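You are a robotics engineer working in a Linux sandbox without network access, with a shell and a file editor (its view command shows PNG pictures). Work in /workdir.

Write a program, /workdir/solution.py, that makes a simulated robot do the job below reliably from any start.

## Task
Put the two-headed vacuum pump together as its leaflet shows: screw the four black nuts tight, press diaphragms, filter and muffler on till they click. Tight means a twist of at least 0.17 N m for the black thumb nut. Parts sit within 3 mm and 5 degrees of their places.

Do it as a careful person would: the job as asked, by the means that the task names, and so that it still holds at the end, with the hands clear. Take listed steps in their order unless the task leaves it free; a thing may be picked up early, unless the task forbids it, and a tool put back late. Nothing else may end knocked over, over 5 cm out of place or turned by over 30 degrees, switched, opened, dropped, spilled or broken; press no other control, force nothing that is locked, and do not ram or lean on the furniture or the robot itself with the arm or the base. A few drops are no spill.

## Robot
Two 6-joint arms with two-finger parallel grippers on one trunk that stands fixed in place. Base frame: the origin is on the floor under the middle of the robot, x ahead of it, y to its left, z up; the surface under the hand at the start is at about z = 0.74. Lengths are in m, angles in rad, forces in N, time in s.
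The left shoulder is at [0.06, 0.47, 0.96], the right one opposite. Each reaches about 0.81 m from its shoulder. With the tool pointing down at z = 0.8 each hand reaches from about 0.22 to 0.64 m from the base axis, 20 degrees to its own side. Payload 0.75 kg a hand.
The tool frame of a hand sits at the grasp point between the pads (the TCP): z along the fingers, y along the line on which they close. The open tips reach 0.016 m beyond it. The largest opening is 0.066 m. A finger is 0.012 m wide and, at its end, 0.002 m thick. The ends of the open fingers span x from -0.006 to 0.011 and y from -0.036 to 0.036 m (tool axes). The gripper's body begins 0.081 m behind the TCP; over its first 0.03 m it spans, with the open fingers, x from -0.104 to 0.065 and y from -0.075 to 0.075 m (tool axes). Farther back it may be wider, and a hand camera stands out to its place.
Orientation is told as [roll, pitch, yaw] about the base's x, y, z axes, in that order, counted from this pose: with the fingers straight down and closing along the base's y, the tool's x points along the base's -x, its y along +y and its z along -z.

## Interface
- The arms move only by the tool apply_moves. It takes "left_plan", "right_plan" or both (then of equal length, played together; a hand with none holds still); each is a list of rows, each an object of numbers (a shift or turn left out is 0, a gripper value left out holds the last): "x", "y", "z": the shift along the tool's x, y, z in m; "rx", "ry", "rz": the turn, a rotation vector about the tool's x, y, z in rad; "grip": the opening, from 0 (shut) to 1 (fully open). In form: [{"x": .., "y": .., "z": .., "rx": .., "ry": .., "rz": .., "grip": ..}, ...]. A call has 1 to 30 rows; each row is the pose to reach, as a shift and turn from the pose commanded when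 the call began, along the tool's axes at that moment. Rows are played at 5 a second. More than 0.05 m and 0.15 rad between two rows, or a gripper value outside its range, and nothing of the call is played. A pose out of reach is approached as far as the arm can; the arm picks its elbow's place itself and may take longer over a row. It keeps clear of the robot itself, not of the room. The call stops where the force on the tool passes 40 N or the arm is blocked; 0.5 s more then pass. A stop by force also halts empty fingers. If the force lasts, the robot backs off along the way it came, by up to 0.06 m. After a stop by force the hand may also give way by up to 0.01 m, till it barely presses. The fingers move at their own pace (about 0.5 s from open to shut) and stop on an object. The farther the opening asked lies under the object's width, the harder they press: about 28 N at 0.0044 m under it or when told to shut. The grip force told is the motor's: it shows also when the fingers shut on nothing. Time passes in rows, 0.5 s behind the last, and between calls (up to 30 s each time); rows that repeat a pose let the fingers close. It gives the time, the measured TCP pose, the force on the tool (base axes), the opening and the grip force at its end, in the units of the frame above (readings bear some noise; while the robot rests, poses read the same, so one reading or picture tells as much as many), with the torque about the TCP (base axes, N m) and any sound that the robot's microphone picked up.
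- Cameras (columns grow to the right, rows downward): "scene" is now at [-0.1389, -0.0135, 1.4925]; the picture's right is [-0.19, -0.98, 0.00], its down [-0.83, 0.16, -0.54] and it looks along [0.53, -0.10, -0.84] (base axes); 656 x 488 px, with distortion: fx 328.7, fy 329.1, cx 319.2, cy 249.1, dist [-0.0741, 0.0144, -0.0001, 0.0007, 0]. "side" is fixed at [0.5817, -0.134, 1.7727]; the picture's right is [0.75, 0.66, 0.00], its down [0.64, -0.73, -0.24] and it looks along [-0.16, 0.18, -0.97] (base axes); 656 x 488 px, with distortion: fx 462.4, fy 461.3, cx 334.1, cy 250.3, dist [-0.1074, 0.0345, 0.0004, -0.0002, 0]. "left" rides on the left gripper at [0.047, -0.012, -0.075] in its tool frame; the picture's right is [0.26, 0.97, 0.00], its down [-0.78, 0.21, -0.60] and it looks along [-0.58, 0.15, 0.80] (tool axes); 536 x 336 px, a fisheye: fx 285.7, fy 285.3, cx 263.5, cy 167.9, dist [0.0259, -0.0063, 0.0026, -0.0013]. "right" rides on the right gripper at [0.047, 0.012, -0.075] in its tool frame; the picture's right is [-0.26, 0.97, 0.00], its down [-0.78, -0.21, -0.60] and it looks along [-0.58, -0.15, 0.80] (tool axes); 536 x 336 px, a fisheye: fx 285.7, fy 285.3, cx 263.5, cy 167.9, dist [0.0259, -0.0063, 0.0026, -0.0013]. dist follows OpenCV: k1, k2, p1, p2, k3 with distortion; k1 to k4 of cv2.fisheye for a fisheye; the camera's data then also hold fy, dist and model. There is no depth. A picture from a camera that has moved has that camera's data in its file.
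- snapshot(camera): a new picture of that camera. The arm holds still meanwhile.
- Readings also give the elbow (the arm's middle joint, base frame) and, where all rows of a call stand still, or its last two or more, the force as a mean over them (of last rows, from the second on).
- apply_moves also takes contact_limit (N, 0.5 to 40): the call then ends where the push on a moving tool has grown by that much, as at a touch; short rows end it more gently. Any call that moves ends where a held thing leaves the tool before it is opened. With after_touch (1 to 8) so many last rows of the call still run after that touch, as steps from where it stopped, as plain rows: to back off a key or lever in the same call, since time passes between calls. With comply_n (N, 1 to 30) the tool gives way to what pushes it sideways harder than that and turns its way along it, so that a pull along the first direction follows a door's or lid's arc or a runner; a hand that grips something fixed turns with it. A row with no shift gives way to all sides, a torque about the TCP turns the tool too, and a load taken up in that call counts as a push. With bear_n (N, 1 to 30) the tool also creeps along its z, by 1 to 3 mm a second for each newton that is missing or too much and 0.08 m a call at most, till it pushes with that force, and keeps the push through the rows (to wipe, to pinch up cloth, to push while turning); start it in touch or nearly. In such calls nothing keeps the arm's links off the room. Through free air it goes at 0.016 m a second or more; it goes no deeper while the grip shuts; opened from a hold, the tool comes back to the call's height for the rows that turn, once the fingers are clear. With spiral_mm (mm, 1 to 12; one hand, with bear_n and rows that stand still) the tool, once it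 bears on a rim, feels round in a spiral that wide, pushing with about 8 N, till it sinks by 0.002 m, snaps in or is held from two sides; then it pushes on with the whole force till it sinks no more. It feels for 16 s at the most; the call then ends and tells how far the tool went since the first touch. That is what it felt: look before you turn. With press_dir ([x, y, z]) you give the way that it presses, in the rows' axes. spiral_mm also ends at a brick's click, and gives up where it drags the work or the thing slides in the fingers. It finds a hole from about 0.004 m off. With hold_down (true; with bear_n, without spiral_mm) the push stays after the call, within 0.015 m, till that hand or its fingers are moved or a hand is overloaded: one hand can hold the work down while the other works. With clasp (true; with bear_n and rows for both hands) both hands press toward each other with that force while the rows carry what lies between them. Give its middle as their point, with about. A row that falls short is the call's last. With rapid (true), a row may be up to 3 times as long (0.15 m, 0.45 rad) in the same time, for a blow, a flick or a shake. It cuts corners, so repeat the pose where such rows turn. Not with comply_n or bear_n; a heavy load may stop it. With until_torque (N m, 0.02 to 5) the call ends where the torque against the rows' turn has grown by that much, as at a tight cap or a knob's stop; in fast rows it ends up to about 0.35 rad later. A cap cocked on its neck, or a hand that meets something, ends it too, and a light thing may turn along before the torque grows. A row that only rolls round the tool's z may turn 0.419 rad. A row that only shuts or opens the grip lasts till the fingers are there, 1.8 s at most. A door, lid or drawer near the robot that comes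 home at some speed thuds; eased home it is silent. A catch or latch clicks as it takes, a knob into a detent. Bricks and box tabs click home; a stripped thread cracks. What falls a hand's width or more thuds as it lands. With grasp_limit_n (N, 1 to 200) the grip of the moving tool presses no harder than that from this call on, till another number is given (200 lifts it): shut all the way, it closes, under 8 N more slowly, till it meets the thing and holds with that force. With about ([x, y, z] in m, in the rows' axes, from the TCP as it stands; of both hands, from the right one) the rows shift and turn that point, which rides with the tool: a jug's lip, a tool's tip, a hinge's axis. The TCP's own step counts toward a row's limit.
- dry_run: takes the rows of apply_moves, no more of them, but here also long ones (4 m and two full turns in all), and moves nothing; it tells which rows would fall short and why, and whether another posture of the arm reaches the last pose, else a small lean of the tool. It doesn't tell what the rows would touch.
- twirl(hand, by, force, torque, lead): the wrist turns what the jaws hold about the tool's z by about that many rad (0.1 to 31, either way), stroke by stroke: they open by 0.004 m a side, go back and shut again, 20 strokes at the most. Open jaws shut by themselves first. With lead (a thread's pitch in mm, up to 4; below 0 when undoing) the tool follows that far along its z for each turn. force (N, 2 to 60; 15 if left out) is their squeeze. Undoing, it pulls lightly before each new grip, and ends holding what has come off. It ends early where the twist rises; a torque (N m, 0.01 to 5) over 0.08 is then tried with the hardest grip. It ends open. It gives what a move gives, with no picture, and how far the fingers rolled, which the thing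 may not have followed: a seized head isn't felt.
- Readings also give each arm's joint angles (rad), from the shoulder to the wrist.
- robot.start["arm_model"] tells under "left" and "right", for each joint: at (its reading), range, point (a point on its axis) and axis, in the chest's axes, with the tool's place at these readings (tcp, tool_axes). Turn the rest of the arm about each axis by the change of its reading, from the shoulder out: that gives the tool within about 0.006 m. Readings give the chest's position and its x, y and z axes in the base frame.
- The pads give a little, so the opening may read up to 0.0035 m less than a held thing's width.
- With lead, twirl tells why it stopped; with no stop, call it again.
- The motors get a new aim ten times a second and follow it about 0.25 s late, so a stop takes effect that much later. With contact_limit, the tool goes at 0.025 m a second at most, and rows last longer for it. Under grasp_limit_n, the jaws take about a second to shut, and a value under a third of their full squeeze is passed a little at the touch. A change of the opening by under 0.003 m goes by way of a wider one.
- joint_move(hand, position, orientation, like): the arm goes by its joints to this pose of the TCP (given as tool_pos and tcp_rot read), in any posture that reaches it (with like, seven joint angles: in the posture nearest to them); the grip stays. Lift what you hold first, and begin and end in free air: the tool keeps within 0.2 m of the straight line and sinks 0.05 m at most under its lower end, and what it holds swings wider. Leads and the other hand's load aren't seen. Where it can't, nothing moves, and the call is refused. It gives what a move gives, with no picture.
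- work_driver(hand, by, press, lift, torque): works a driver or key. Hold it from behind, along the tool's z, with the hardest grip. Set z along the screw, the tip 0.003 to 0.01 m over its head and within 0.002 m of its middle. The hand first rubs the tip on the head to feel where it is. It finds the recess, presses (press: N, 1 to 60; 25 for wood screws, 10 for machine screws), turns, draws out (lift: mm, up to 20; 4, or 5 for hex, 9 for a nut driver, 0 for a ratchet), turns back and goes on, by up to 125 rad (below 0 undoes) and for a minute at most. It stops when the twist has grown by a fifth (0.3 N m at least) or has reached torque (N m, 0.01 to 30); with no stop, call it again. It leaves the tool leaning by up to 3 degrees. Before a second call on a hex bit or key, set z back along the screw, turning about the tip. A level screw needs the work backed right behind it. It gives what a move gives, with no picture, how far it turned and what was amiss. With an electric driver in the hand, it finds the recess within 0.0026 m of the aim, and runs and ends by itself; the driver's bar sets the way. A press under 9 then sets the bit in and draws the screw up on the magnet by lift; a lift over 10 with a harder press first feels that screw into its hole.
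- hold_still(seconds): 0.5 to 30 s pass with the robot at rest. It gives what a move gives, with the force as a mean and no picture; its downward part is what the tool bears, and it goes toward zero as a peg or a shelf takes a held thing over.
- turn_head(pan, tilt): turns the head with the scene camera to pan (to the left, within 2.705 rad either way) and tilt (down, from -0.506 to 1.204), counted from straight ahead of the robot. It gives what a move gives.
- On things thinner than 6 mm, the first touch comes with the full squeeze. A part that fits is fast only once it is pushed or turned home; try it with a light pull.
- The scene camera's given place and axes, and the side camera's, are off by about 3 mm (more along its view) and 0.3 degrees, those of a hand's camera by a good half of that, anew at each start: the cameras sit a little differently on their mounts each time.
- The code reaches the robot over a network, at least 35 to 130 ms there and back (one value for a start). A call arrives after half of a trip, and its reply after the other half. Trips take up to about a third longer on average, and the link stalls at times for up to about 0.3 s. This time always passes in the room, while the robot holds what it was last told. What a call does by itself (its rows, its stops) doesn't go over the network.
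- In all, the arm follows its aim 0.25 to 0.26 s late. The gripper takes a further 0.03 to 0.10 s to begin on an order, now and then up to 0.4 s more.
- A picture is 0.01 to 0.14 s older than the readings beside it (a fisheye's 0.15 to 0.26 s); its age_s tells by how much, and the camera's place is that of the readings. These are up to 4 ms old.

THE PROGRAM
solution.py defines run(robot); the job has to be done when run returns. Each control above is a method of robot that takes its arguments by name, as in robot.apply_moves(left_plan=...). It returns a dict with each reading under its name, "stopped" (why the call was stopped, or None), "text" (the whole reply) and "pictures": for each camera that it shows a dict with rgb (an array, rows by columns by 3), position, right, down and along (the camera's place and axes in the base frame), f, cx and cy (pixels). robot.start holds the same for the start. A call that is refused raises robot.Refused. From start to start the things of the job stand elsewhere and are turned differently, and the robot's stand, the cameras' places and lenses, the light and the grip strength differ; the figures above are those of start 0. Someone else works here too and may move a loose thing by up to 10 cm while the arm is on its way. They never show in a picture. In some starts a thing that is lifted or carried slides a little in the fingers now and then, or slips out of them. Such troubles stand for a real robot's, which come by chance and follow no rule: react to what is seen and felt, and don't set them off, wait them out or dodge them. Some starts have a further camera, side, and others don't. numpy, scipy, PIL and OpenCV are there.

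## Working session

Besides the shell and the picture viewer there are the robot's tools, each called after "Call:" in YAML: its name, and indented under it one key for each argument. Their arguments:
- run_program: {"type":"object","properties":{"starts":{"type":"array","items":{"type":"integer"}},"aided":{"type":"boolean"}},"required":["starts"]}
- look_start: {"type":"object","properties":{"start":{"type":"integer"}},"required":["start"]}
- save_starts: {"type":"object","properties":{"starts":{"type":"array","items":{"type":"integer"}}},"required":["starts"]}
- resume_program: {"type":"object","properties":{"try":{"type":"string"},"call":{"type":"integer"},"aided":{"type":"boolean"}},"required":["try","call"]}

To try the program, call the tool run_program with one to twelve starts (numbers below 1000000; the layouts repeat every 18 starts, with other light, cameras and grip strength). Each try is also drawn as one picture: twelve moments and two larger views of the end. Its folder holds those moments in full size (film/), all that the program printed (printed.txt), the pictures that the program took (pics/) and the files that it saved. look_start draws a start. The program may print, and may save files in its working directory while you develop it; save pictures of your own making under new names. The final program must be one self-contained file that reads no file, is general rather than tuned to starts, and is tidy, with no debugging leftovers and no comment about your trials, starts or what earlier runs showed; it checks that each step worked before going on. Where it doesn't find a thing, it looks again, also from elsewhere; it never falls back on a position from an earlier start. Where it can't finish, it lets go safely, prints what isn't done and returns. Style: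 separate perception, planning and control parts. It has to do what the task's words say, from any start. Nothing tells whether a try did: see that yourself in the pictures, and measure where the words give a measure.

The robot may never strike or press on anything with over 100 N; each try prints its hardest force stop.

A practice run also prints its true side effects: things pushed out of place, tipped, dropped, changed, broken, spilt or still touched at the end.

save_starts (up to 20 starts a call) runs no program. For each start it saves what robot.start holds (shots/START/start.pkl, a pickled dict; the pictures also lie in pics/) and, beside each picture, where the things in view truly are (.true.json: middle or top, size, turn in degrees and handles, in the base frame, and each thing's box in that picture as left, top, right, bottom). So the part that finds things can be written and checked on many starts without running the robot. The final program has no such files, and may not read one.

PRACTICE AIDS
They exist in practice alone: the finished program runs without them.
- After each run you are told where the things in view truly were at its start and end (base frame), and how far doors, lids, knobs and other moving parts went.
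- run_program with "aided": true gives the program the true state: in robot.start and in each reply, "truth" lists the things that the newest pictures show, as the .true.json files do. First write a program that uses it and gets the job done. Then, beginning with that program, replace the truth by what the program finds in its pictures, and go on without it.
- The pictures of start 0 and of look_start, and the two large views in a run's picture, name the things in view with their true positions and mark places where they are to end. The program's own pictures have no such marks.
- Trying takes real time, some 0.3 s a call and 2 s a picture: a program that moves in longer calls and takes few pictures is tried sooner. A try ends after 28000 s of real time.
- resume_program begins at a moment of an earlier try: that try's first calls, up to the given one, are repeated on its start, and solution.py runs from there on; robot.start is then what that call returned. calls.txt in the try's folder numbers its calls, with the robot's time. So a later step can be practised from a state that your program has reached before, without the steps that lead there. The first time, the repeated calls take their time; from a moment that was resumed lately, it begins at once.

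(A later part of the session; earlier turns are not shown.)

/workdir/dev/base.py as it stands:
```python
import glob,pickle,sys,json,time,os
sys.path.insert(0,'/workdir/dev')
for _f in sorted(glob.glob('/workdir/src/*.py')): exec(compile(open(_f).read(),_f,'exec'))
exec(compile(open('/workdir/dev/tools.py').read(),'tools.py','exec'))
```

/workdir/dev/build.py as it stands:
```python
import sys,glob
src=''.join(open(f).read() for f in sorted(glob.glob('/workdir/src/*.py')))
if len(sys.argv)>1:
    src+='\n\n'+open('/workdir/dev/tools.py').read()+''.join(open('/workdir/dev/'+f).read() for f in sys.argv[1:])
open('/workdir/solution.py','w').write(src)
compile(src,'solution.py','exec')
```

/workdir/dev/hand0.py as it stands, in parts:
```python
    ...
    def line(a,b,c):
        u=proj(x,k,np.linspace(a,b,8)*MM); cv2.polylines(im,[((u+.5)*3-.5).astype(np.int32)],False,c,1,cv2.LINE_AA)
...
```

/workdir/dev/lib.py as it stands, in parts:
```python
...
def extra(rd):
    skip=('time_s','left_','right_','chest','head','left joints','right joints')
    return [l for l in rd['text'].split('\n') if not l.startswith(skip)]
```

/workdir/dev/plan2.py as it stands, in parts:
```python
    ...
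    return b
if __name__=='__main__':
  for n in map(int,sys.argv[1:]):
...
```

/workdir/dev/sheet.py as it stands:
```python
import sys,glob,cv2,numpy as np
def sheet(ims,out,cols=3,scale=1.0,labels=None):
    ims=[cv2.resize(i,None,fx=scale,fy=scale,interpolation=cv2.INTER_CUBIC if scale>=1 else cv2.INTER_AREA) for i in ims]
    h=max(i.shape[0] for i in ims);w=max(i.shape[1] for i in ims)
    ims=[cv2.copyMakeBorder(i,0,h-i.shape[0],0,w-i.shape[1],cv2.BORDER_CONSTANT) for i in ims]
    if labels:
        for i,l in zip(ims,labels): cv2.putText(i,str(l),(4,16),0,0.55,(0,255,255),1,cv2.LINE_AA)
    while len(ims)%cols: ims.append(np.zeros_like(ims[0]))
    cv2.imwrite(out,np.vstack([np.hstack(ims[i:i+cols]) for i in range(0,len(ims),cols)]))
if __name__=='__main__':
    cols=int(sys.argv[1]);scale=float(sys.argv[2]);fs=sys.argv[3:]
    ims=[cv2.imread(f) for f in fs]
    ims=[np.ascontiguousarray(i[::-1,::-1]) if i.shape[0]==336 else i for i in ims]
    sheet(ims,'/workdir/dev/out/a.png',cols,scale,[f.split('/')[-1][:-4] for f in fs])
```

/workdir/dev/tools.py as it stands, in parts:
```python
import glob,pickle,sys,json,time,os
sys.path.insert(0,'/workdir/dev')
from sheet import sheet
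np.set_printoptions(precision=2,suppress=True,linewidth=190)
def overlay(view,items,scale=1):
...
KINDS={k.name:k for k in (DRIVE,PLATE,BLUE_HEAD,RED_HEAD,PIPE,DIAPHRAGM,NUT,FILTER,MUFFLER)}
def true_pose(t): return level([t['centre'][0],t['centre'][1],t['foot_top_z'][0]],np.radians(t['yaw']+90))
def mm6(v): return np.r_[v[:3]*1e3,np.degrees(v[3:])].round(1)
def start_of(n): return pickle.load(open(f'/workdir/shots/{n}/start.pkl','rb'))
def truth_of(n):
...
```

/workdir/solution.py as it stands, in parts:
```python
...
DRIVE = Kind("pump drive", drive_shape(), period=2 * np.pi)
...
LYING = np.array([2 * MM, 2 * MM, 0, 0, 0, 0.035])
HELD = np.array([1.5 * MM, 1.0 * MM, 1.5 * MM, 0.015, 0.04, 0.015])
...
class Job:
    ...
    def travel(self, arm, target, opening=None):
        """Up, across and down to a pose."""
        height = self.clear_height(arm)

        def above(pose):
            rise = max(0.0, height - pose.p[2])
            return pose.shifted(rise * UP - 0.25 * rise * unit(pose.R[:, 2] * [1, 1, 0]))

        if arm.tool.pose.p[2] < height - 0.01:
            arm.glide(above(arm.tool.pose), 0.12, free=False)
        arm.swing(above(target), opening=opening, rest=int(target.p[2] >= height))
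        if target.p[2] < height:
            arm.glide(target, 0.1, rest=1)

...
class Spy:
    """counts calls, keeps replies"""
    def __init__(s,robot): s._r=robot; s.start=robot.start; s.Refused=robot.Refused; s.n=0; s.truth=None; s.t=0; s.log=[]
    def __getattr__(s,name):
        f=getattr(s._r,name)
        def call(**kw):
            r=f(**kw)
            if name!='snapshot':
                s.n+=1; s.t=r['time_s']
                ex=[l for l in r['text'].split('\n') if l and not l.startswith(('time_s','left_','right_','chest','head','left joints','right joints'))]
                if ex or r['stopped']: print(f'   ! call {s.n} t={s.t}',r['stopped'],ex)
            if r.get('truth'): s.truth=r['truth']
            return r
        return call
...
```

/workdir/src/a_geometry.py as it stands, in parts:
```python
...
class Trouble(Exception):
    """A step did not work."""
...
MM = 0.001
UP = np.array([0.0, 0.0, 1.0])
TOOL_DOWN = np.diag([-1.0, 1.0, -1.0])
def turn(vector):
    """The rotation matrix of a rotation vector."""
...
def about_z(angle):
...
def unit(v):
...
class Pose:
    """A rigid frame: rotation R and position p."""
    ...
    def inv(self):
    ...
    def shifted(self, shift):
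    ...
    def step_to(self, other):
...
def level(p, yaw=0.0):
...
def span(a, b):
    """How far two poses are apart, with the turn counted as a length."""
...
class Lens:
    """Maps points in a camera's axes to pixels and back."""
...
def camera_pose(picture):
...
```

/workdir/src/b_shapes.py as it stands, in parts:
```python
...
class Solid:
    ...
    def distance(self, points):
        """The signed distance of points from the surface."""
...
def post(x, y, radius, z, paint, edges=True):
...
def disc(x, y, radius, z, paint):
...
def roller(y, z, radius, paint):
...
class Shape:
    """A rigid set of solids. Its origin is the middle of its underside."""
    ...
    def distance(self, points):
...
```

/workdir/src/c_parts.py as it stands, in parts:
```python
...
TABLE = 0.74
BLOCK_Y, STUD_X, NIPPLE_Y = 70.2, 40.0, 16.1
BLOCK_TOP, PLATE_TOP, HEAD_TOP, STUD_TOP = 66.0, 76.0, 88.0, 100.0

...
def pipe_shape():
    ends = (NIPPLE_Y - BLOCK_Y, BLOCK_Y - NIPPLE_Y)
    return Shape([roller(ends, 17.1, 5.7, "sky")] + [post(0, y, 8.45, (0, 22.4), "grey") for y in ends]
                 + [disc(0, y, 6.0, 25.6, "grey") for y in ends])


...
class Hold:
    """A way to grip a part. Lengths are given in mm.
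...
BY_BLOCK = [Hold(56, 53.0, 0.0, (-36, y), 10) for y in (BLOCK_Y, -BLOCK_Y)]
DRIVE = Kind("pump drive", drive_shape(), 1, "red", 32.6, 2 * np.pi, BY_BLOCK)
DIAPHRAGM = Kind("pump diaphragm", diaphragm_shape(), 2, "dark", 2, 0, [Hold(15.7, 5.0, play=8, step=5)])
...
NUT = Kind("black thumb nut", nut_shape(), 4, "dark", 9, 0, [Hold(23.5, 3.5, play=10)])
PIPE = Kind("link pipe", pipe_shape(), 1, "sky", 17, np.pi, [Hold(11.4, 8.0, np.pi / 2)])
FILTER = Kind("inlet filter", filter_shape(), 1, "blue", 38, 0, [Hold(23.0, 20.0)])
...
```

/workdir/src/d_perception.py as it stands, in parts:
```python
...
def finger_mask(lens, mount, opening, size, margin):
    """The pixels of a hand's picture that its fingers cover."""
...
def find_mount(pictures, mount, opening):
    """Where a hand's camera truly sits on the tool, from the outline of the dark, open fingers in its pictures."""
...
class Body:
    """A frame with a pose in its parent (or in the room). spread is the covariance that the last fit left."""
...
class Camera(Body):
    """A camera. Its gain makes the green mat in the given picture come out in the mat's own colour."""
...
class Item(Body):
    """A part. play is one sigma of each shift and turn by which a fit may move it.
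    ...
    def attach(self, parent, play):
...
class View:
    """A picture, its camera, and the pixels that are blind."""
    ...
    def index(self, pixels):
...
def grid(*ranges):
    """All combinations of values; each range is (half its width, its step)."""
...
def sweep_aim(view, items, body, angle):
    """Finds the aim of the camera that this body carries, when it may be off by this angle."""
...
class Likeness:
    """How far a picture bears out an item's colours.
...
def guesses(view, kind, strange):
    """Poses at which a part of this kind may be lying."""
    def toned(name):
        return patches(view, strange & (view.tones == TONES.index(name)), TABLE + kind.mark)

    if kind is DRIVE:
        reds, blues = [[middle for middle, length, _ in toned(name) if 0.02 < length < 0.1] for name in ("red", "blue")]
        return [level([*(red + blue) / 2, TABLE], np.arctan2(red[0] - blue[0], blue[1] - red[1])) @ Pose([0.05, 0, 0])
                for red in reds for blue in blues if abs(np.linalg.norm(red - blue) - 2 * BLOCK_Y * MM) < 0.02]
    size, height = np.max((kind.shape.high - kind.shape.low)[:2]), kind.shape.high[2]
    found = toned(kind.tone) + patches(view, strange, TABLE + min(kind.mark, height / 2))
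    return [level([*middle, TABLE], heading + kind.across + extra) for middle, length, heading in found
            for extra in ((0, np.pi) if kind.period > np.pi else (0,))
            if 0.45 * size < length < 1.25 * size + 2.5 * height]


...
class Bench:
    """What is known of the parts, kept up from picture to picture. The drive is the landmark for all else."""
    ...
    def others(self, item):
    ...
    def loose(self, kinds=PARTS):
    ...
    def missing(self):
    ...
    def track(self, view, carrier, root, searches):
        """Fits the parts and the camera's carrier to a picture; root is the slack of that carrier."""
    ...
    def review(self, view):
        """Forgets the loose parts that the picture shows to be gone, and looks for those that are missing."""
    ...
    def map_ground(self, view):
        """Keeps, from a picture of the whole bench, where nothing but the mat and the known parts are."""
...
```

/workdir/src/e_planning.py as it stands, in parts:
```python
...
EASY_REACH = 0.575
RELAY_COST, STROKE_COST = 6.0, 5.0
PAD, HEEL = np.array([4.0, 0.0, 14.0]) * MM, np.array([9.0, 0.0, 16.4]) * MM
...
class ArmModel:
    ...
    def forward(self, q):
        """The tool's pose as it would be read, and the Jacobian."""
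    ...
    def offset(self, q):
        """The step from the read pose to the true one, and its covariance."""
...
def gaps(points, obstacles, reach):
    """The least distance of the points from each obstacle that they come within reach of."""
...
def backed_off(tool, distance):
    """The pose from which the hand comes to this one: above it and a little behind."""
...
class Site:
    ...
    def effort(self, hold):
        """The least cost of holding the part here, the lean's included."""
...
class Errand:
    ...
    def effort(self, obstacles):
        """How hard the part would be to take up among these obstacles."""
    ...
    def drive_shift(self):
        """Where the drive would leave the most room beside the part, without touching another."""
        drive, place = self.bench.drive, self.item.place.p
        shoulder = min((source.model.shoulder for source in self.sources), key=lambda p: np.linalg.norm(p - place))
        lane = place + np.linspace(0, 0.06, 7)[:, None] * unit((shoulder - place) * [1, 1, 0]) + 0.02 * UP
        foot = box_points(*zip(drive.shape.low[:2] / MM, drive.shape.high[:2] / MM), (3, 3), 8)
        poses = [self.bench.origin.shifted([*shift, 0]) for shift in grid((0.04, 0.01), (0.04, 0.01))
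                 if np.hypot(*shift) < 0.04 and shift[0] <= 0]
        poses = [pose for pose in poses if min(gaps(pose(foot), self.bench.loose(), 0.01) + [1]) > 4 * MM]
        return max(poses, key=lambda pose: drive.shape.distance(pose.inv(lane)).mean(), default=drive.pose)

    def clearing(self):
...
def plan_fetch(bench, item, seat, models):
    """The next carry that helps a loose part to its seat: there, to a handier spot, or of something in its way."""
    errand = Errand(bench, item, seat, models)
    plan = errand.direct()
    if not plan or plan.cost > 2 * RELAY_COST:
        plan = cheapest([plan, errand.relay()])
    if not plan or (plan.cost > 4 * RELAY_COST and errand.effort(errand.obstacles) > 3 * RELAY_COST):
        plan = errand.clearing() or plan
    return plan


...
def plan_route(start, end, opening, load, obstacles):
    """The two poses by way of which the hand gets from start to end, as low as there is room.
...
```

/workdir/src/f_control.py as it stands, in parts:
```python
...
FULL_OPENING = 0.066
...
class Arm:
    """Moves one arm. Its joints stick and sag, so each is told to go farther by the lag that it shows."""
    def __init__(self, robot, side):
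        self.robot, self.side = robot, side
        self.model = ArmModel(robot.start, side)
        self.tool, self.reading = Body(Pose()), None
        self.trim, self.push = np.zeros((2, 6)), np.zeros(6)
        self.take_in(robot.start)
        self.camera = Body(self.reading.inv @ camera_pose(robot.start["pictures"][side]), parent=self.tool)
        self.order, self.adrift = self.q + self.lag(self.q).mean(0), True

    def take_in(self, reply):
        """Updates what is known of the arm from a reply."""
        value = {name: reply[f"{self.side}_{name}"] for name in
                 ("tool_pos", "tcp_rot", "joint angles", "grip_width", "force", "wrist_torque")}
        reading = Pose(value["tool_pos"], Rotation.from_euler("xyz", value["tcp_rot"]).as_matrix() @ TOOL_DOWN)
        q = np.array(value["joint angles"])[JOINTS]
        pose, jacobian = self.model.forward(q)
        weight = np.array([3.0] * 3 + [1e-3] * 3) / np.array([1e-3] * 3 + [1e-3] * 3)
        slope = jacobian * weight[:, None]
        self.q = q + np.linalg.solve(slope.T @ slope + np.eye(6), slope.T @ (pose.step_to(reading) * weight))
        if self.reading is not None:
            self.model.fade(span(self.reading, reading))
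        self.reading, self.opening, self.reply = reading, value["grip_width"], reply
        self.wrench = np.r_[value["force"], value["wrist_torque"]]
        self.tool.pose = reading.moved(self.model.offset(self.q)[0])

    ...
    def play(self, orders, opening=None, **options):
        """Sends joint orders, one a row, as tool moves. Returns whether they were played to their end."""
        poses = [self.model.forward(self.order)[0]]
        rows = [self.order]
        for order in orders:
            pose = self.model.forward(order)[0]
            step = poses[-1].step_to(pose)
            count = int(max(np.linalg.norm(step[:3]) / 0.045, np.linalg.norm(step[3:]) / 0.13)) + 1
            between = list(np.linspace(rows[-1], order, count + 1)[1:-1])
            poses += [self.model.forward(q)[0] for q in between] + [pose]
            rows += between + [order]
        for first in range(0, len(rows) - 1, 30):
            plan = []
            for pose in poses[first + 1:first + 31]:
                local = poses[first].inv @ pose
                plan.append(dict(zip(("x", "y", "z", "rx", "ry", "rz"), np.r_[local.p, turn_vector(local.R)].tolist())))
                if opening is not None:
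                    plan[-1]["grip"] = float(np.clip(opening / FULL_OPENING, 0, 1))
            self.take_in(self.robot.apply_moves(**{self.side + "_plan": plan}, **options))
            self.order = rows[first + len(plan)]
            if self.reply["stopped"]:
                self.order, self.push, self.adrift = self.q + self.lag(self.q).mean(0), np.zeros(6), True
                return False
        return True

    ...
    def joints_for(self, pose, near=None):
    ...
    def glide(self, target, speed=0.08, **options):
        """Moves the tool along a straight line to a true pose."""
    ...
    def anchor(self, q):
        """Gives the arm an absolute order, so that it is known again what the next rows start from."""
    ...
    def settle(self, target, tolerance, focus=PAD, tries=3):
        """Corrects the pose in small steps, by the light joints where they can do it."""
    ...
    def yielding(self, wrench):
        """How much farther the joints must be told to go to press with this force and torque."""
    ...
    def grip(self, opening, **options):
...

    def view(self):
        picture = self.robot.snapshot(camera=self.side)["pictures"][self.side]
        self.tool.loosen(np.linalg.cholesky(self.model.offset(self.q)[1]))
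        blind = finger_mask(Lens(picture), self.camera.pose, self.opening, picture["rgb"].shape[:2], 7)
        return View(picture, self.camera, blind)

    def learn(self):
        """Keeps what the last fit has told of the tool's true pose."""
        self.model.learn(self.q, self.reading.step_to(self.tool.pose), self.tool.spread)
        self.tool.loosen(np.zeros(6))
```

```bash
cd /workdir; python3 - <<'E'
s=open('src/c_parts.py').read()
s=s.replace('''np.pi, [Hold(11.4, 8.0, np.pi / 2)])''','''np.pi,
            [Hold(11.4, 10.0, np.pi / 2)] + [Hold(16.9, 10.0, at=(0, y)) for y in PIPE_ENDS])''')
s=s.replace('''    ends = (NIPPLE_Y - BLOCK_Y, BLOCK_Y - NIPPLE_Y)
    return Shape([roller(ends, 17.1, 5.7, "sky")] + [post(0, y, 8.45, (0, 22.4), "grey") for y in ends]
                 + [disc(0, y, 6.0, 25.6, "grey") for y in ends])''','''    return Shape([roller(PIPE_ENDS, 17.1, 5.7, "sky")] + [post(0, y, 8.45, (0, 22.4), "grey") for y in PIPE_ENDS]
                 + [disc(0, y, 6.0, 25.6, "grey") for y in PIPE_ENDS])''')
s=s.replace('''BLOCK_TOP, PLATE_TOP''','''PIPE_ENDS = (NIPPLE_Y - BLOCK_Y, BLOCK_Y - NIPPLE_Y)
BLOCK_TOP, PLATE_TOP''',1)
open('src/c_parts.py','w').write(s)
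s=open('src/e_planning.py').read()
s=s.replace('''        poses = [self.bench.origin.shifted([*shift, 0]) for shift in grid((0.04, 0.01), (0.04, 0.01))
                 if np.hypot(*shift) < 0.04 and shift[0] <= 0]
        poses = [pose for pose in poses if min(gaps(pose(foot), self.bench.loose(), 0.01) + [1]) > 4 * MM]
        return max(poses, key=lambda pose: drive.shape.distance(pose.inv(lane)).mean(), default=drive.pose)
''','''        best, best_worth = drive.pose, -np.inf
        for shift in grid((0.04, 0.005), (0.04, 0.005)):
            pose = self.bench.origin.shifted([*shift, 0])
            if np.hypot(*shift) < 0.041 and shift[0] <= 0:
                room = np.array(gaps(pose(foot), self.bench.loose(), 0.04) + [0.04])
                worth = drive.shape.distance(pose.inv(lane)).mean() + 0.5 * shift[0] - 0.3 * np.sum(0.04 - room.clip(0, 0.04))
                if room.min() > 4 * MM and worth > best_worth:
                    best, best_worth = pose, worth
        return best
''')
s=s.replace("(plan.cost > 4 * RELAY_COST and errand.effort(errand.obstacles) > 3 * RELAY_COST)","(plan.cost > HARD and errand.effort(errand.obstacles) > 0.8 * HARD)").replace("RELAY_COST, STROKE_COST = 6.0, 5.0","RELAY_COST, STROKE_COST, HARD = 6.0, 5.0, 19.0")
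open('src/e_planning.py','w').write(s)

s=open('src/f_control.py').read()
s=s.replace('''        self.camera = Body(self.reading.inv @ camera_pose(robot.start["pictures"][side]), parent=self.tool)
''','''        self.first_picture, self.camera = robot.start["pictures"][side], None
        self.mount = self.reading.inv @ camera_pose(self.first_picture)
''')
s=s.replace('''        self.trim, self.push = np.zeros((2, 6)), np.zeros(6)
''','''        self.trim, self.push, self.sounds = np.zeros((2, 6)), np.zeros(6), ""
''')
s=s.replace('''        self.reading, self.opening, self.reply = reading, value["grip_width"], reply
''','''        self.reading, self.opening, self.stopped = reading, value["grip_width"], reply.get("stopped")
        self.sounds += "".join(line for line in reply.get("text", "").splitlines() if line.startswith("heard"))
''').replace('if self.reply["stopped"]:','if self.stopped:')
i=s.index('    def view(self):')
s=s[:i]+'''    def view(self):
        """A new picture from the hand. The first one, taken with open fingers, also tells how the camera sits."""
        picture = self.robot.snapshot(camera=self.side)["pictures"][self.side]
        if self.camera is None:
            self.mount = find_mount([self.first_picture, picture], self.mount, self.opening)
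            self.camera = Camera(picture, self.mount, self.tool)
        return View(picture, self.camera, finger_mask(Lens(picture), self.mount, self.opening, picture["rgb"].shape[:2], 4))

    def slack(self):
        return np.linalg.cholesky(self.model.offset(self.q)[1])

    def learn(self):
        """Keeps what the last fit has told of the tool's true pose."""
        self.model.learn(self.q, self.reading.step_to(self.tool.pose), self.tool.spread)
'''
open('src/f_control.py','w').write(s)
E
cat > src/g_job.py <<'E'


# ======================================================================
# The job
# ======================================================================

ROUGH = np.array([1.5 * MM, 1.5 * MM, 1.5 * MM, 0.03, 0.03, 0.03])
FINE = np.array([0.6 * MM, 0.6 * MM, 2.0 * MM, 0.025, 0.025, 0.01])
HEAD_PLAY = np.array([10 * MM] * 3 + [0.015] * 3)
WIDE, NARROW = (10, 6, 3, 2), (5, 3, 2)
PECKS = 0.7 * MM * np.array([[0, 0], [0, 0], [1, 0], [-1, 0], [0, 1], [0, -1], [2, 0], [-2, 0], [0, 2], [0, -2]])
FULL_SQUEEZE = 200


class Job:
    def __init__(self, robot):
        self.robot, self.bench = robot, Bench()
        self.arms = [Arm(robot, side) for side in ("left", "right")]
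        self.busy, self.scene = None, None
        self.filled, self.done = {}, []

    # ---- looking

    def look(self, arm, searches=NARROW, sweep=0.0):
        view = arm.view()
        if sweep:
            sweep_aim(view, self.bench.items, arm.tool, sweep)
        self.bench.track(view, arm.tool, arm.slack(), searches)
        arm.learn()
        self.bench.review(view)
        return view

    def overlook(self):
        """Looks over the whole bench from the head, with both arms out of the way."""
        self.use(None)
        picture = self.robot.snapshot(camera="scene")["pictures"]["scene"]
        self.scene = self.scene or Camera(picture, camera_pose(picture))
        view = View(picture, self.scene)
        if self.bench.drive:
            self.bench.track(view, self.scene, np.diag(HEAD_PLAY), NARROW)
        self.bench.review(view)
        self.bench.map_ground(view)

    def get_ready(self):
        for arm in self.arms:
            self.park(arm)
        for pan, tilt in ((0.0, 0.85), (0.2, 0.95), (-0.2, 0.75)):
            self.robot.turn_head(pan=pan, tilt=tilt)
            self.robot.hold_still(seconds=0.5)
            self.scene = None
            self.overlook()
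            if self.bench.drive:
                return
        raise Trouble("the pump drive is not to be seen")

    def calibrate(self, arm):
        """Looks at the drive from three sides, which tells how far the hand lies from where it is read."""
        centre = self.bench.drive.pose.p
        for back, height, swing, tilt, sweep in ((0.17, 0.2, 0.0, 0.1, 0.12), (0.11, 0.16, -0.5, 0.4, 0.04),
                                                 (0.11, 0.16, 0.5, 0.4, 0.04)):
            R = about_z(arm.model.heading(centre) + swing)
            self.travel(arm, Pose(centre + R @ [-back, 0, height], R @ turn([0, -tilt, 0]) @ TOOL_DOWN))
            self.look(arm, WIDE, sweep)

    def find(self, kind):
        """The loose parts of this kind; where none is known, looks again from the head and from both hands."""
        if not self.bench.loose([kind]):
            self.overlook()
        for arm in self.arms:
            side = np.sign(arm.model.shoulder[1])
            for x, y, heading, tilt in ((0.45, 0.2, -0.3, 0.1), (0.3, 0.12, -0.5, -0.1), (0.5, 0.18, -1.0, 0.5)):
                if not self.bench.loose([kind]):
                    self.use(arm)
                    self.travel(arm, Pose([x, side * y, TABLE + 0.2], about_z(side * heading) @ turn([0, -tilt, 0]) @ TOOL_DOWN))
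                    self.look(arm, WIDE)
        return self.bench.loose([kind])

    # ---- getting about

    def load(self, arm):
        return next((item for item in self.bench.items if item.parent is arm.tool), None)

    def travel(self, arm, target, opening=None):
        """Up, across and down to a pose."""
        load = self.load(arm)
        first, second = plan_route(arm.tool.pose, target, max(arm.opening, opening or 0), load, self.bench.others(load))
        if span(arm.tool.pose, first) > 3 * MM:
            arm.glide(first, 0.12, free=False)
        arm.glide(second, 0.14, free=False, opening=opening, rest=int(span(second, target) <= 3 * MM))
        if arm.adrift:
            arm.anchor(arm.joints_for(second))
        if span(second, target) > 3 * MM:
            arm.glide(target, 0.1, rest=1)

    def park(self, arm):
        rest = Pose([0.3, np.sign(arm.model.shoulder[1]) * 0.34, TABLE + 0.26], TOOL_DOWN)
        if arm.tool.pose.p[2] < TABLE + 0.16:
            arm.glide(backed_off(arm.tool.pose, TABLE + 0.17 - arm.tool.pose.p[2]), 0.12, free=False)
        arm.swing(rest, opening=FULL_OPENING)

    def use(self, arm):
        """Makes way for this arm, or for none."""
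        if self.busy not in (arm, None):
            self.park(self.busy)
        self.busy = arm
        if arm and arm.camera is None:
            self.calibrate(arm)

    # ---- handling

    def close_in(self, arm, item, grip, opening):
        """Brings the open fingers round a part."""
        expected = item.place
        self.travel(arm, backed_off(expected @ grip, 0.04), opening)
        self.look(arm, WIDE)
        if item not in self.bench.items or span(expected, item.place) > 0.02:
            raise Trouble(f"the {item.kind.name} is no longer where it was")
        arm.glide(backed_off(item.place @ grip, 0.014), 0.05, rest=1)
        self.look(arm)
        arm.glide((item.place @ grip).shifted(2 * MM * UP), 0.04, lead_in=1)
        arm.settle(item.place @ grip, ROUGH)
        self.look(arm)

    def take(self, arm, plan):
        item = plan.item
        self.close_in(arm, item, plan.grip, plan.hold.opening)
        arm.grip(0.0, grasp_limit_n=FULL_SQUEEZE)
        if abs(arm.opening + MM - plan.hold.width) > 3.5 * MM:
            raise Trouble(f"the fingers did not close on the {item.kind.name}")
        item.attach(arm.tool, HELD)

    def check_load(self, arm, plan, searches=NARROW):
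        if arm.opening < plan.hold.width - 5 * MM:
            self.bench.items.remove(plan.item)
            raise Trouble(f"the {plan.item.kind.name} slipped out of the fingers")
        self.look(arm, searches)

    def let_go(self, arm, plan, parent, play):
        arm.follow([arm.q] * 2, free=False)
        arm.grip(plan.hold.opening)
        plan.item.attach(parent, play)

    def back_off(self, arm):
        arm.glide(backed_off(arm.tool.pose, 0.04), 0.07, free=False, lead_in=1, rest=1)
        self.look(arm)

    def lay_down(self, arm, plan):
        item = plan.item
        self.travel(arm, plan.goal.shifted(0.015 * UP) @ item.pose.inv)
        self.check_load(arm, plan, WIDE)
        arm.glide(plan.goal.shifted(-2 * MM * UP) @ item.pose.inv, 0.04, free=False, lead_in=1, rest=1)
        self.let_go(arm, plan, None, LYING)
        item.pose = level([*item.pose.p[:2], TABLE], item.pose.yaw)
        self.back_off(arm)

    def shift_drive(self, arm, plan):
        """Slides the drive over the mat."""
        drive = plan.item
        self.take(arm, plan)
        for _ in range(3):
            left = plan.goal.p - drive.place.p
            if np.linalg.norm(left[:2]) > 4 * MM:
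                arm.glide(arm.tool.pose.shifted(left * [1, 1, 0]), 0.03, free=False, lead_in=1, rest=1,
                          push=arm.yielding(np.r_[8 * unit(left * [1, 1, 0]), 0, 0, 0]))
        self.let_go(arm, plan, None, GUESSED)
        drive.pose = level([*drive.pose.p[:2], TABLE], drive.pose.yaw)
        self.back_off(arm)
        drive.play = STANDING

    def enter(self, arm, plan, seat):
        """Brings the held part over what guides it, and lowers it till it is caught there."""
        item, yaw = plan.item, plan.goal.yaw - self.bench.drive.pose.yaw

        def goal():
            return self.bench.drive.pose @ seat.pose @ level((0, 0, 0), yaw)

        def tool_at(height, aside=(0, 0)):
            return goal().shifted(np.r_[aside, height]) @ item.pose.inv

        self.travel(arm, tool_at(seat.mouth + 0.012))
        for aside in PECKS:
            self.check_load(arm, plan)
            arm.glide(tool_at(seat.mouth + 4 * MM), 0.03, lead_in=1, rest=1)
            self.check_load(arm, plan, (4, 2))
            arm.settle(tool_at(seat.mouth + 3 * MM, aside), FINE, item.pose.p)
            arm.glide(tool_at(seat.mouth - 7 * MM, aside), 0.015, free=False, lead_in=1, rest=1)
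            self.check_load(arm, plan, (4, 2))
            if item.place.p[2] - goal().p[2] < seat.mouth - 2.5 * MM:
                return goal()
            arm.glide(tool_at(seat.mouth + 9 * MM), 0.04, free=False, lead_in=1, rest=1)
        raise Trouble(f"the {seat.name} does not go on")

    def press_home(self, arm, plan, seat, goal):
        """Pushes the held part down its guide: till it rests, or ever harder till it clicks."""
        for force in ((4, 8, 13, 18) if seat.way == "clicked" else (4,)):
            if seat.way != "clicked" or "snap" not in arm.sounds:
                arm.glide(goal @ plan.item.pose.inv, 0.03, free=False, rest=1, push=arm.yielding(np.r_[-force * UP, 0, 0, 0]))
        if seat.way == "clicked" and "snap" not in arm.sounds:
            raise Trouble(f"the {seat.name} does not click")

    def mount(self, arm, plan, seat):
        item = plan.item
        arm.sounds = ""
        goal = self.enter(arm, plan, seat)
        if seat.way != "screwed":
            self.press_home(arm, plan, seat, goal)
        self.let_go(arm, plan, self.bench.drive, PLACED)
        item.pose = self.bench.drive.pose.inv @ goal.shifted(5.5 * MM * UP * (seat.way == "screwed"))
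        self.filled[seat] = item
        self.back_off(arm)

    def carry_out(self, plan, seat):
        arm = next(arm for arm in self.arms if arm.model is plan.model)
        self.use(arm)
        if plan.item is self.bench.drive:
            return self.shift_drive(arm, plan)
        self.take(arm, plan)
        arm.glide(arm.tool.pose.shifted(0.015 * UP), 0.06, lead_in=1, rest=1)
        self.check_load(arm, plan)
        if plan.is_relay:
            self.lay_down(arm, plan)
        else:
            self.mount(arm, plan, seat)

    def recover(self):
        arm = self.busy
        if arm and self.load(arm):
            raise Trouble("stuck")
        if arm and arm.opening < 0.05:
            arm.grip(arm.opening + 0.012)

    def fill(self, seat):
        """Gets a part to this seat, in as many carries as it takes."""
        place = self.bench.drive.pose(seat.pose.p * [1, 3, 1])
        for _ in range(8):
            parts = sorted(self.find(seat.kind), key=lambda item: np.linalg.norm(item.place.p - place))
            plans = (plan_fetch(self.bench, item, seat, [arm.model for arm in self.arms]) for item in parts)
            plan = next(filter(None, plans), None)
            if plan is None:
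                raise Trouble(f"no {seat.kind.name} is to be had for the {seat.name}")
            try:
                self.carry_out(plan, seat)
            except Trouble as trouble:
                print(f"{seat.name}: {trouble}")
                self.recover()
            if seat in self.filled:
                return
        raise Trouble(f"the {seat.name} could not be fitted")

    def assemble(self):
        if self.scene is None:
            self.get_ready()
        for seat in SEATS:
            if seat not in self.filled:
                self.fill(seat)
            if seat not in self.done:
                if seat.way == "screwed":
                    self.screw_down(seat)
                self.filled[seat].play = FITTED
                self.done.append(seat)
        self.use(None)

    def screw_down(self, seat):
        pass


def run(robot):
    job = Job(robot)
    try:
        job.assemble()
    except Trouble as trouble:
        print(f"Stopped: {trouble}.")
E
cat > dev/devlog.py <<'E'

import io,traceback
class Spy:
    """counts calls, keeps replies"""
    def __init__(s,robot,n=0): s._r=robot; s.start=robot.start; s.Refused=robot.Refused; s.n=n; s.truth=robot.start.get('truth'); s.t=0; s.last=None
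    def __getattr__(s,name):
        f=getattr(s._r,name)
        def call(**kw):
            r=f(**kw); s.n+=1
            if name!='snapshot':
                s.t=r['time_s']; s.last=r
                ex=[l for l in r['text'].split('\n') if l and not l.startswith(('time_s','left_','right_','chest','head','left joints','right joints'))]
                if ex or r['stopped']: print(f'   ! call {s.n} t={s.t}',r['stopped'],ex)
            if r.get('truth'): s.truth=r['truth']
            return r
        return call
def things(job):
    T=job.robot.truth; return (T['things'] if isinstance(T,dict) else T) or []
def true_rel(job,item):
    T=things(job); D=[t for t in T if t['name']=='pump drive']; C=[t for t in T if t['name']==item.kind.name]
    if not D or not C: return ''
    d=true_pose(D[0]); est=job.bench.drive.place.inv@item.place
    t=min(C,key=lambda t:np.linalg.norm((d.inv@true_pose(t)).p-est.p)); r=d.inv@true_pose(t)
    return f"TRUE {(r.p*1e3).round(0)} yaw {np.degrees(r.yaw):.0f} tilt {t['tilt']}"
_look=Job.look
def look(self,arm,*a,**kw):
    b=arm.tool.pose; before=list(self.bench.items); t0=time.process_time()
    v=_look(self,arm,*a,**kw); n=self.robot.n; items=self.bench.items
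    cv2.imwrite(f'v{n:04d}.jpg',overlay(v,items,1.5),[cv2.IMWRITE_JPEG_QUALITY,85])
    held=[i for i in items if i.parent is arm.tool or i.play is PLACED]
    print(f' look v{n:04d} t{self.robot.t} {arm.side[0]} jump',mm6(b.step_to(arm.tool.pose)),' '.join(f'{i.kind.name.split()[-1][:4]}{i.edges}:{i.support:.1f}' for i in items if i.edges>25 and (i.support<.7 or i in held)),
          *[f'| grip {mm6(np.r_[i.pose.p,0,0,0])[:3] if i.parent is arm.tool else ""} at {mm6(Pose().step_to(self.bench.drive.place.inv@i.place))} {true_rel(self,i)}' for i in held],
          *[f'| NEW {i.kind.name} {i.place.p[:2]*1e3}' for i in items if i not in before],*[f'| GONE {i.kind.name} {i.place.p[:2]*1e3}' for i in before if i not in items],flush=True)
    return v
Job.look=look
_overlook=Job.overlook
def overlook(self):
    _overlook(self); cv2.imwrite(f'v{self.robot.n:04d}.jpg',overlay(self.bench.overview,self.bench.items,2))
    print(f' overlook v{self.robot.n:04d}',[(i.kind.name[-6:],*(i.place.p[:2]*1e3).round().tolist()) for i in self.bench.items],'missing',[k.name for k in self.bench.missing()],flush=True)
Job.overlook=overlook
_follow=Arm.follow
def follow(self,path,**kw):
    q0=self.q
    r=_follow(self,path,**kw)
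    if VERBOSE[0]: print(f'    c{self.robot.n} {self.side[0]} n{len(path)} dq',((path[-1]-q0)*1e3).round(0),'miss',((path[-1]-self.q)*1e3).round(1),mm6(self.reading.step_to(self.model.forward(path[-1])[0]))[:3],'F',self.wrench,self.opening)
    return r
Arm.follow=follow
VERBOSE=[0]
def named():
    g=globals(); D={id(v):('g',k) for k,v in g.items() if isinstance(v,(type,Kind,np.ndarray)) and getattr(v,'__module__',None) in (g['__name__'],None)}
    D.update({id(s):('s',s.name) for s in SEATS}); D.update({id(k.shape):('h',k.name) for k in KINDS.values()})
    return D
def checkpoint(job,tag):
    D=named()
    class P(pickle.Pickler):
        def persistent_id(s,o): return ('r',) if o is job.robot else D.get(id(o))
    n=job.robot.n
    with open(f'ck{n:04d}.pkl','wb') as f: P(f).dump((job,n))
    print(f'== CHECKPOINT {n} t{job.robot.t} cpu{time.process_time():.0f} {tag}',flush=True)
def restore(path,robot):
    class U(pickle.Unpickler):
        def persistent_load(s,i): return robot if i[0]=='r' else globals()[i[1]] if i[0]=='g' else KINDS[i[1]].shape if i[0]=='h' else [x for x in SEATS if x.name==i[1]][0]
    job,robot.n=U(open(path,'rb')).load(); return job
_carry=Job.carry_out
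def carry_out(self,plan,seat):
    checkpoint(self,f'{seat.name}: {plan.item.kind.name} from {(plan.item.place.p[:2]*1e3).round()} {"LR"[plan.model is self.arms[1].model]} cost {plan.cost:.0f} tilt {180-np.degrees(plan.grip.lean):.0f} hold {plan.item.kind.holds.index(plan.hold)} to {(plan.goal.p*1e3).round()}')
    return _carry(self,plan,seat)
Job.carry_out=carry_out
_screw=Job.screw_down
def screw_down(self,seat):
    checkpoint(self,'screw '+seat.name); return _screw(self,seat)
Job.screw_down=screw_down
_run=run
def run(robot):
    robot=Spy(robot); global Job
    if RESUME:
        job=restore(RESUME,robot); real=Job; Job=lambda r:job
    _run(robot)
    print('END calls',robot.n,'t',robot.t,'cpu',time.process_time())
RESUME=None
E
cat > dev/x6.py <<'E'
SEATS=SEATS[:7]
E
python3 dev/build.py devlog.py x6.py; cd dev; (python3 plan2.py 0 9 > /tmp/p1 2>&1 & python3 plan2.py 10 13 > /tmp/p2 2>&1; wait); cat /tmp/p1 /tmp/p2 | sed -e 's/| far left.*| link/| link/'
```

```text
0 69s left dia: L9/t32 | right di: *pump drive L2/t16[4s]>(510,-10,0) R16/t40[10s] | right va: R2/t12 | left val: L3/t16 | red head: L9/t8[3s]>(340,-20,0) R2/t12 | blue hea: R9/t8[3s]>(340,-20,0) L3/t16 | link pip: R22/t16h1[30s]>(385,-80,0) R6/t32 | inlet fi: R8/t40 | exhaust : L9/t20[3s]>(370,0,-12) R0/t8
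9 57s left dia: L8/t32 | right di: R18/t40[10s] | right va: R2/t16 | left val: L6/t28 | red head: L10/t8[3s]>(325,-40,0) R2/t16 | blue hea: R12/t8[3s]>(340,-40,0) L5/t28 | link pip: R13/t32[32s] | inlet fi: R10/t44 | exhaust : L11/t24[2s]>(370,0,-84) R1/t12
10 64s left dia: L7/t28 | right di: *pump drive L2/t16[11s]>(525,-20,0) R14/t44[9s] | right va: R2/t12 | left val: L8/t20 | red head: L12/t16[4s]>(340,-80,-25) R3/t12 | blue hea: R11/t8[3s]>(340,-100,-25) L4/t24 | link pip: L18/t12[27s]>(370,0,0) R6/t32 | inlet fi: R8/t40 | exhaust : L8/t8[3s]>(340,0,-36) R0/t8
13 59s left dia: L7/t28 | right di: *pump drive L2/t16[5s]>(525,-15,0) R10/t36 | right va: R2/t16 | left val: L19/t8h1[3s]>(430,180,0) L4/t20 | red head: L12/t8[4s]>(385,80,75) R3/t20 | blue hea: R15/t8[4s]>(310,-120,-75) L5/t20 | link pip: L21/t12[30s]>(370,0,0) R7/t36 | inlet fi: R10/t40 | exhaust : L11/t28[3s]>(370,0,-12) R1/t8
```

Call:
run_program:
  starts: [12,1]
  aided: true

```text
start 12: the program crashed; ended at 9 s after 7 calls; force stops 0; side effects: none; picture: runs/013_start12/film.png
truly, at the start (base frame, m): valve plate middle [0.542, 0.153, 0.745], turned -100.0 degrees; blue pump head middle [0.507, -0.283, 0.752], turned -98.0 degrees; valve plate middle [0.519, -0.201, 0.745], turned -86.0 degrees; red pump head middle [0.57, 0.243, 0.752], turned -81.0 degrees; link pipe middle [0.443, -0.04, 0.753], turned -88.0 degrees; pump diaphragm middle [0.64, 0.161, 0.747], turned -94.0 degrees; black thumb nut middle [0.341, -0.016, 0.747], turned -115.0 degrees; black thumb nut middle [0.439, 0.068, 0.747], turned -93.0 degrees; pump diaphragm middle [0.67, -0.189, 0.747], turned -82.0 degrees; black thumb nut middle [0.395, -0.126, 0.747], turned -60.0 degrees; black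 thumb nut middle [0.306, -0.064, 0.747], turned -64.0 degrees; inlet filter middle [0.606, -0.307, 0.76], turned -122.0 degrees; exhaust muffler middle [0.664, 0.254, 0.755], turned -76.0 degrees; pump drive middle [0.54, -0.025, 0.79], turned -90.0 degrees
truly, at the end (base frame, m): valve plate middle [0.542, 0.153, 0.745], turned -100.0 degrees; blue pump head middle [0.507, -0.283, 0.752], turned -98.0 degrees; valve plate middle [0.519, -0.201, 0.745], turned -86.0 degrees; red pump head middle [0.57, 0.243, 0.752], turned -81.0 degrees; link pipe middle [0.443, -0.04, 0.753], turned -88.0 degrees; pump diaphragm middle [0.64, 0.161, 0.747], turned -94.0 degrees; black thumb nut middle [0.341, -0.016, 0.747], turned -115.0 degrees; black thumb nut middle [0.439, 0.068, 0.747], turned -93.0 degrees; pump diaphragm middle [0.67, -0.189, 0.747], turned -82.0 degrees; black thumb nut middle [0.395, -0.126, 0.747], turned -60.0 degrees; black thumb nut middle [0.306, -0.064, 0.747], turned -64.0 degrees; inlet filter middle [0.606, -0.307, 0.76], turned -122.0 degrees; exhaust muffler middle [0.664, 0.254, 0.755], turned -76.0 degrees; ejector silencer middle [0.43, -0.575, 0.754], turned -90.0 degrees; cup stem middle [0.56, -0.445, 0.769], turned 90.0 degrees; cup stem middle [0.56, -0.485, 0.769], turned 90.0 degrees
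Traceback (most recent call last):
  File "solution.py", line 1787, in run
    _run(robot)
    ~~~~^^^^^^^
  File "solution.py", line 1684, in run
    job.assemble()
    ~~~~~~~~~~~~^^
  File "solution.py", line 1666, in assemble
    self.get_ready()
    ~~~~~~~~~~~~~~^^
  File "solution.py", line 1465, in get_ready
    self.overlook()
    ~~~~~~~~~~~~~^^
  File "solution.py", line 1747, in overlook
    _overlook(self); cv2.imwrite(f'v{self.robot.n:04d}.jpg',overlay(self.bench.overview,self.bench.items,2))
    ~~~~~~~~~^^^^^^
  File "solution.py", line 1455, in overlook
    self.bench.review(view)
    ~~~~~~~~~~~~~~~~~^^^^^^
  File "solution.py", line 828, in review
    item = detect(view, kind, list(filter(self.within, guesses(view, kind, strange))), self.items)
                                                       ~~~~~~~^^^^^^^^^^^^^^^^^^^^^
  File "solution.py", line 772, in guesses
    return [level([*middle, TABLE], heading + kind.across + extra) for middle, length, heading in found
                                              ^^^^^^^^^^^
AttributeError: 'Kind' object has no attribute 'across'

start 1: the program crashed; ended at 9 s after 7 calls; force stops 0; side effects: none; picture: runs/013_start1/film.png
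truly, at the start (base frame, m): valve plate middle [0.532, 0.132, 0.745], turned -92.0 degrees; blue pump head middle [0.51, -0.309, 0.752], turned -103.0 degrees; valve plate middle [0.535, -0.211, 0.745], turned -70.0 degrees; red pump head middle [0.534, 0.237, 0.752], turned -82.0 degrees; link pipe middle [0.405, -0.034, 0.753], turned -84.0 degrees; pump diaphragm middle [0.668, 0.112, 0.747], turned -74.0 degrees; black thumb nut middle [0.366, 0.068, 0.747], turned -98.0 degrees; black thumb nut middle [0.439, 0.155, 0.747], turned -99.0 degrees; pump diaphragm middle [0.65, -0.146, 0.747], turned -109.0 degrees; black thumb nut middle [0.353, -0.056, 0.747], turned -96.0 degrees; black thumb nut middle [0.325, -0.123, 0.747], turned -89.0 degrees; inlet filter middle [0.616, -0.333, 0.76], turned -118.0 degrees; exhaust muffler middle [0.625, 0.212, 0.755], turned -84.0 degrees; pump drive middle [0.54, -0.025, 0.79], turned -90.0 degrees
truly, at the end (base frame, m): valve plate middle [0.532, 0.132, 0.745], turned -92.0 degrees; blue pump head middle [0.51, -0.309, 0.752], turned -103.0 degrees; valve plate middle [0.535, -0.211, 0.745], turned -70.0 degrees; red pump head middle [0.534, 0.237, 0.752], turned -82.0 degrees; link pipe middle [0.405, -0.034, 0.753], turned -84.0 degrees; pump diaphragm middle [0.668, 0.112, 0.747], turned -74.0 degrees; black thumb nut middle [0.366, 0.068, 0.747], turned -98.0 degrees; black thumb nut middle [0.439, 0.155, 0.747], turned -99.0 degrees; pump diaphragm middle [0.65, -0.146, 0.747], turned -109.0 degrees; black thumb nut middle [0.353, -0.056, 0.747], turned -96.0 degrees; black thumb nut middle [0.325, -0.123, 0.747], turned -89.0 degrees; inlet filter middle [0.616, -0.333, 0.76], turned -118.0 degrees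; exhaust muffler middle [0.625, 0.212, 0.755], turned -84.0 degrees; ejector silencer middle [0.43, -0.575, 0.754], turned -90.0 degrees; cup stem middle [0.56, -0.445, 0.769], turned 90.0 degrees; cup stem middle [0.56, -0.485, 0.769], turned 90.0 degrees
Traceback (most recent call last):
  File "solution.py", line 1787, in run
    _run(robot)
    ~~~~^^^^^^^
  File "solution.py", line 1684, in run
    job.assemble()
    ~~~~~~~~~~~~^^
  File "solution.py", line 1666, in assemble
    self.get_ready()
    ~~~~~~~~~~~~~~^^
  File "solution.py", line 1465, in get_ready
    self.overlook()
    ~~~~~~~~~~~~~^^
  File "solution.py", line 1747, in overlook
    _overlook(self); cv2.imwrite(f'v{self.robot.n:04d}.jpg',overlay(self.bench.overview,self.bench.items,2))
    ~~~~~~~~~^^^^^^
  File "solution.py", line 1455, in overlook
    self.bench.review(view)
    ~~~~~~~~~~~~~~~~~^^^^^^
  File "solution.py", line 828, in review
    item = detect(view, kind, list(filter(self.within, guesses(view, kind, strange))), self.items)
                                                       ~~~~~~~^^^^^^^^^^^^^^^^^^^^^
  File "solution.py", line 772, in guesses
    return [level([*middle, TABLE], heading + kind.across + extra) for middle, length, heading in found
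                                              ^^^^^^^^^^^
AttributeError: 'Kind' object has no attribute 'across'
```

```bash
cd /workdir; python3 - <<'E'
s=open('src/d_perception.py').read()
s=s.replace('''    size, height = np.max((kind.shape.high - kind.shape.low)[:2]), kind.shape.high[2]
''','''    deep, wide, height = kind.shape.high - kind.shape.low
    size, across = max(deep, wide), np.pi / 2 * (wide > deep)
''').replace("heading + kind.across + extra","heading + across + extra")
open('src/d_perception.py','w').write(s)
E
python3 -c "import pyflakes" ; python3 dev/build.py devlog.py x6.py; cd dev; cat > det3.py <<'E'
from base import *
for n in(0,9,10,13):
    S=pickle.load(open(f'../runs/011_start{n}/survey.pkl','rb')); st=start_of(n)
    T=[Item(KINDS[t['name']],true_pose(t)) for t in truth_of(n) if t['name'] in KINDS]
    for i,e in enumerate(S):
        b=Bench(); t0=time.time()
        if e[0]=='scene': v=View(e[1],Camera(e[1],camera_pose(e[1])))
        else:
            m=find_mount([st['pictures'][e[0]],e[1]],Pose(e[3],e[4]),.066)
            v=View(e[1],Camera(st['pictures'][e[0]],Pose(e[5],e[6])),finger_mask(Lens(e[1]),m,e[2],(336,536),3)); b.items=[t for t in T if t.kind is DRIVE]; b.drive=b.items[0]
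        b.review(v)
        bad=[(it.kind.name,it.pose.p) for it in b.items if min(np.linalg.norm(t.pose.p-it.pose.p) for t in T if t.kind is it.kind)>.02]
        miss=[t.kind.name for t in T if not any(it.kind is t.kind and np.linalg.norm(it.pose.p-t.pose.p)<.02 for it in b.items) and Likeness(v,t,T).seen>.8]
        if bad or miss or i==0: print(n,i,len(b.items),bad,miss,round(time.time()-t0,1))
        if i==0:
            b.map_ground(v); cv2.imwrite(f'/tmp/g{n}.png',(v.rgb[:,:,::-1]*(0.4+0.6*b.open_ground[...,None])).astype(np.uint8)[100:400,130:520])
E
python3 det3.py; python3 sheet.py 2 1.5 /tmp/g0.png /tmp/g9.png /tmp/g10.png /tmp/g13.png
```

```text
0 0 13 [] [] 2.9
0 4 4 [] ['black thumb nut'] 0.9
9 0 13 [] [] 2.8
9 8 3 [] ['exhaust muffler'] 1.1
10 0 13 [] [] 2.1
10 6 5 [] ['black thumb nut'] 1.6
10 8 3 [] ['black thumb nut', 'exhaust muffler'] 1.5
13 0 13 [] [] 2.4
13 8 3 [] ['black thumb nut', 'exhaust muffler'] 1.2Traceback (most recent call last):
  File "<string>", line 1, in <module>
    import pyflakes
ModuleNotFoundError: No module named 'pyflakes'
```

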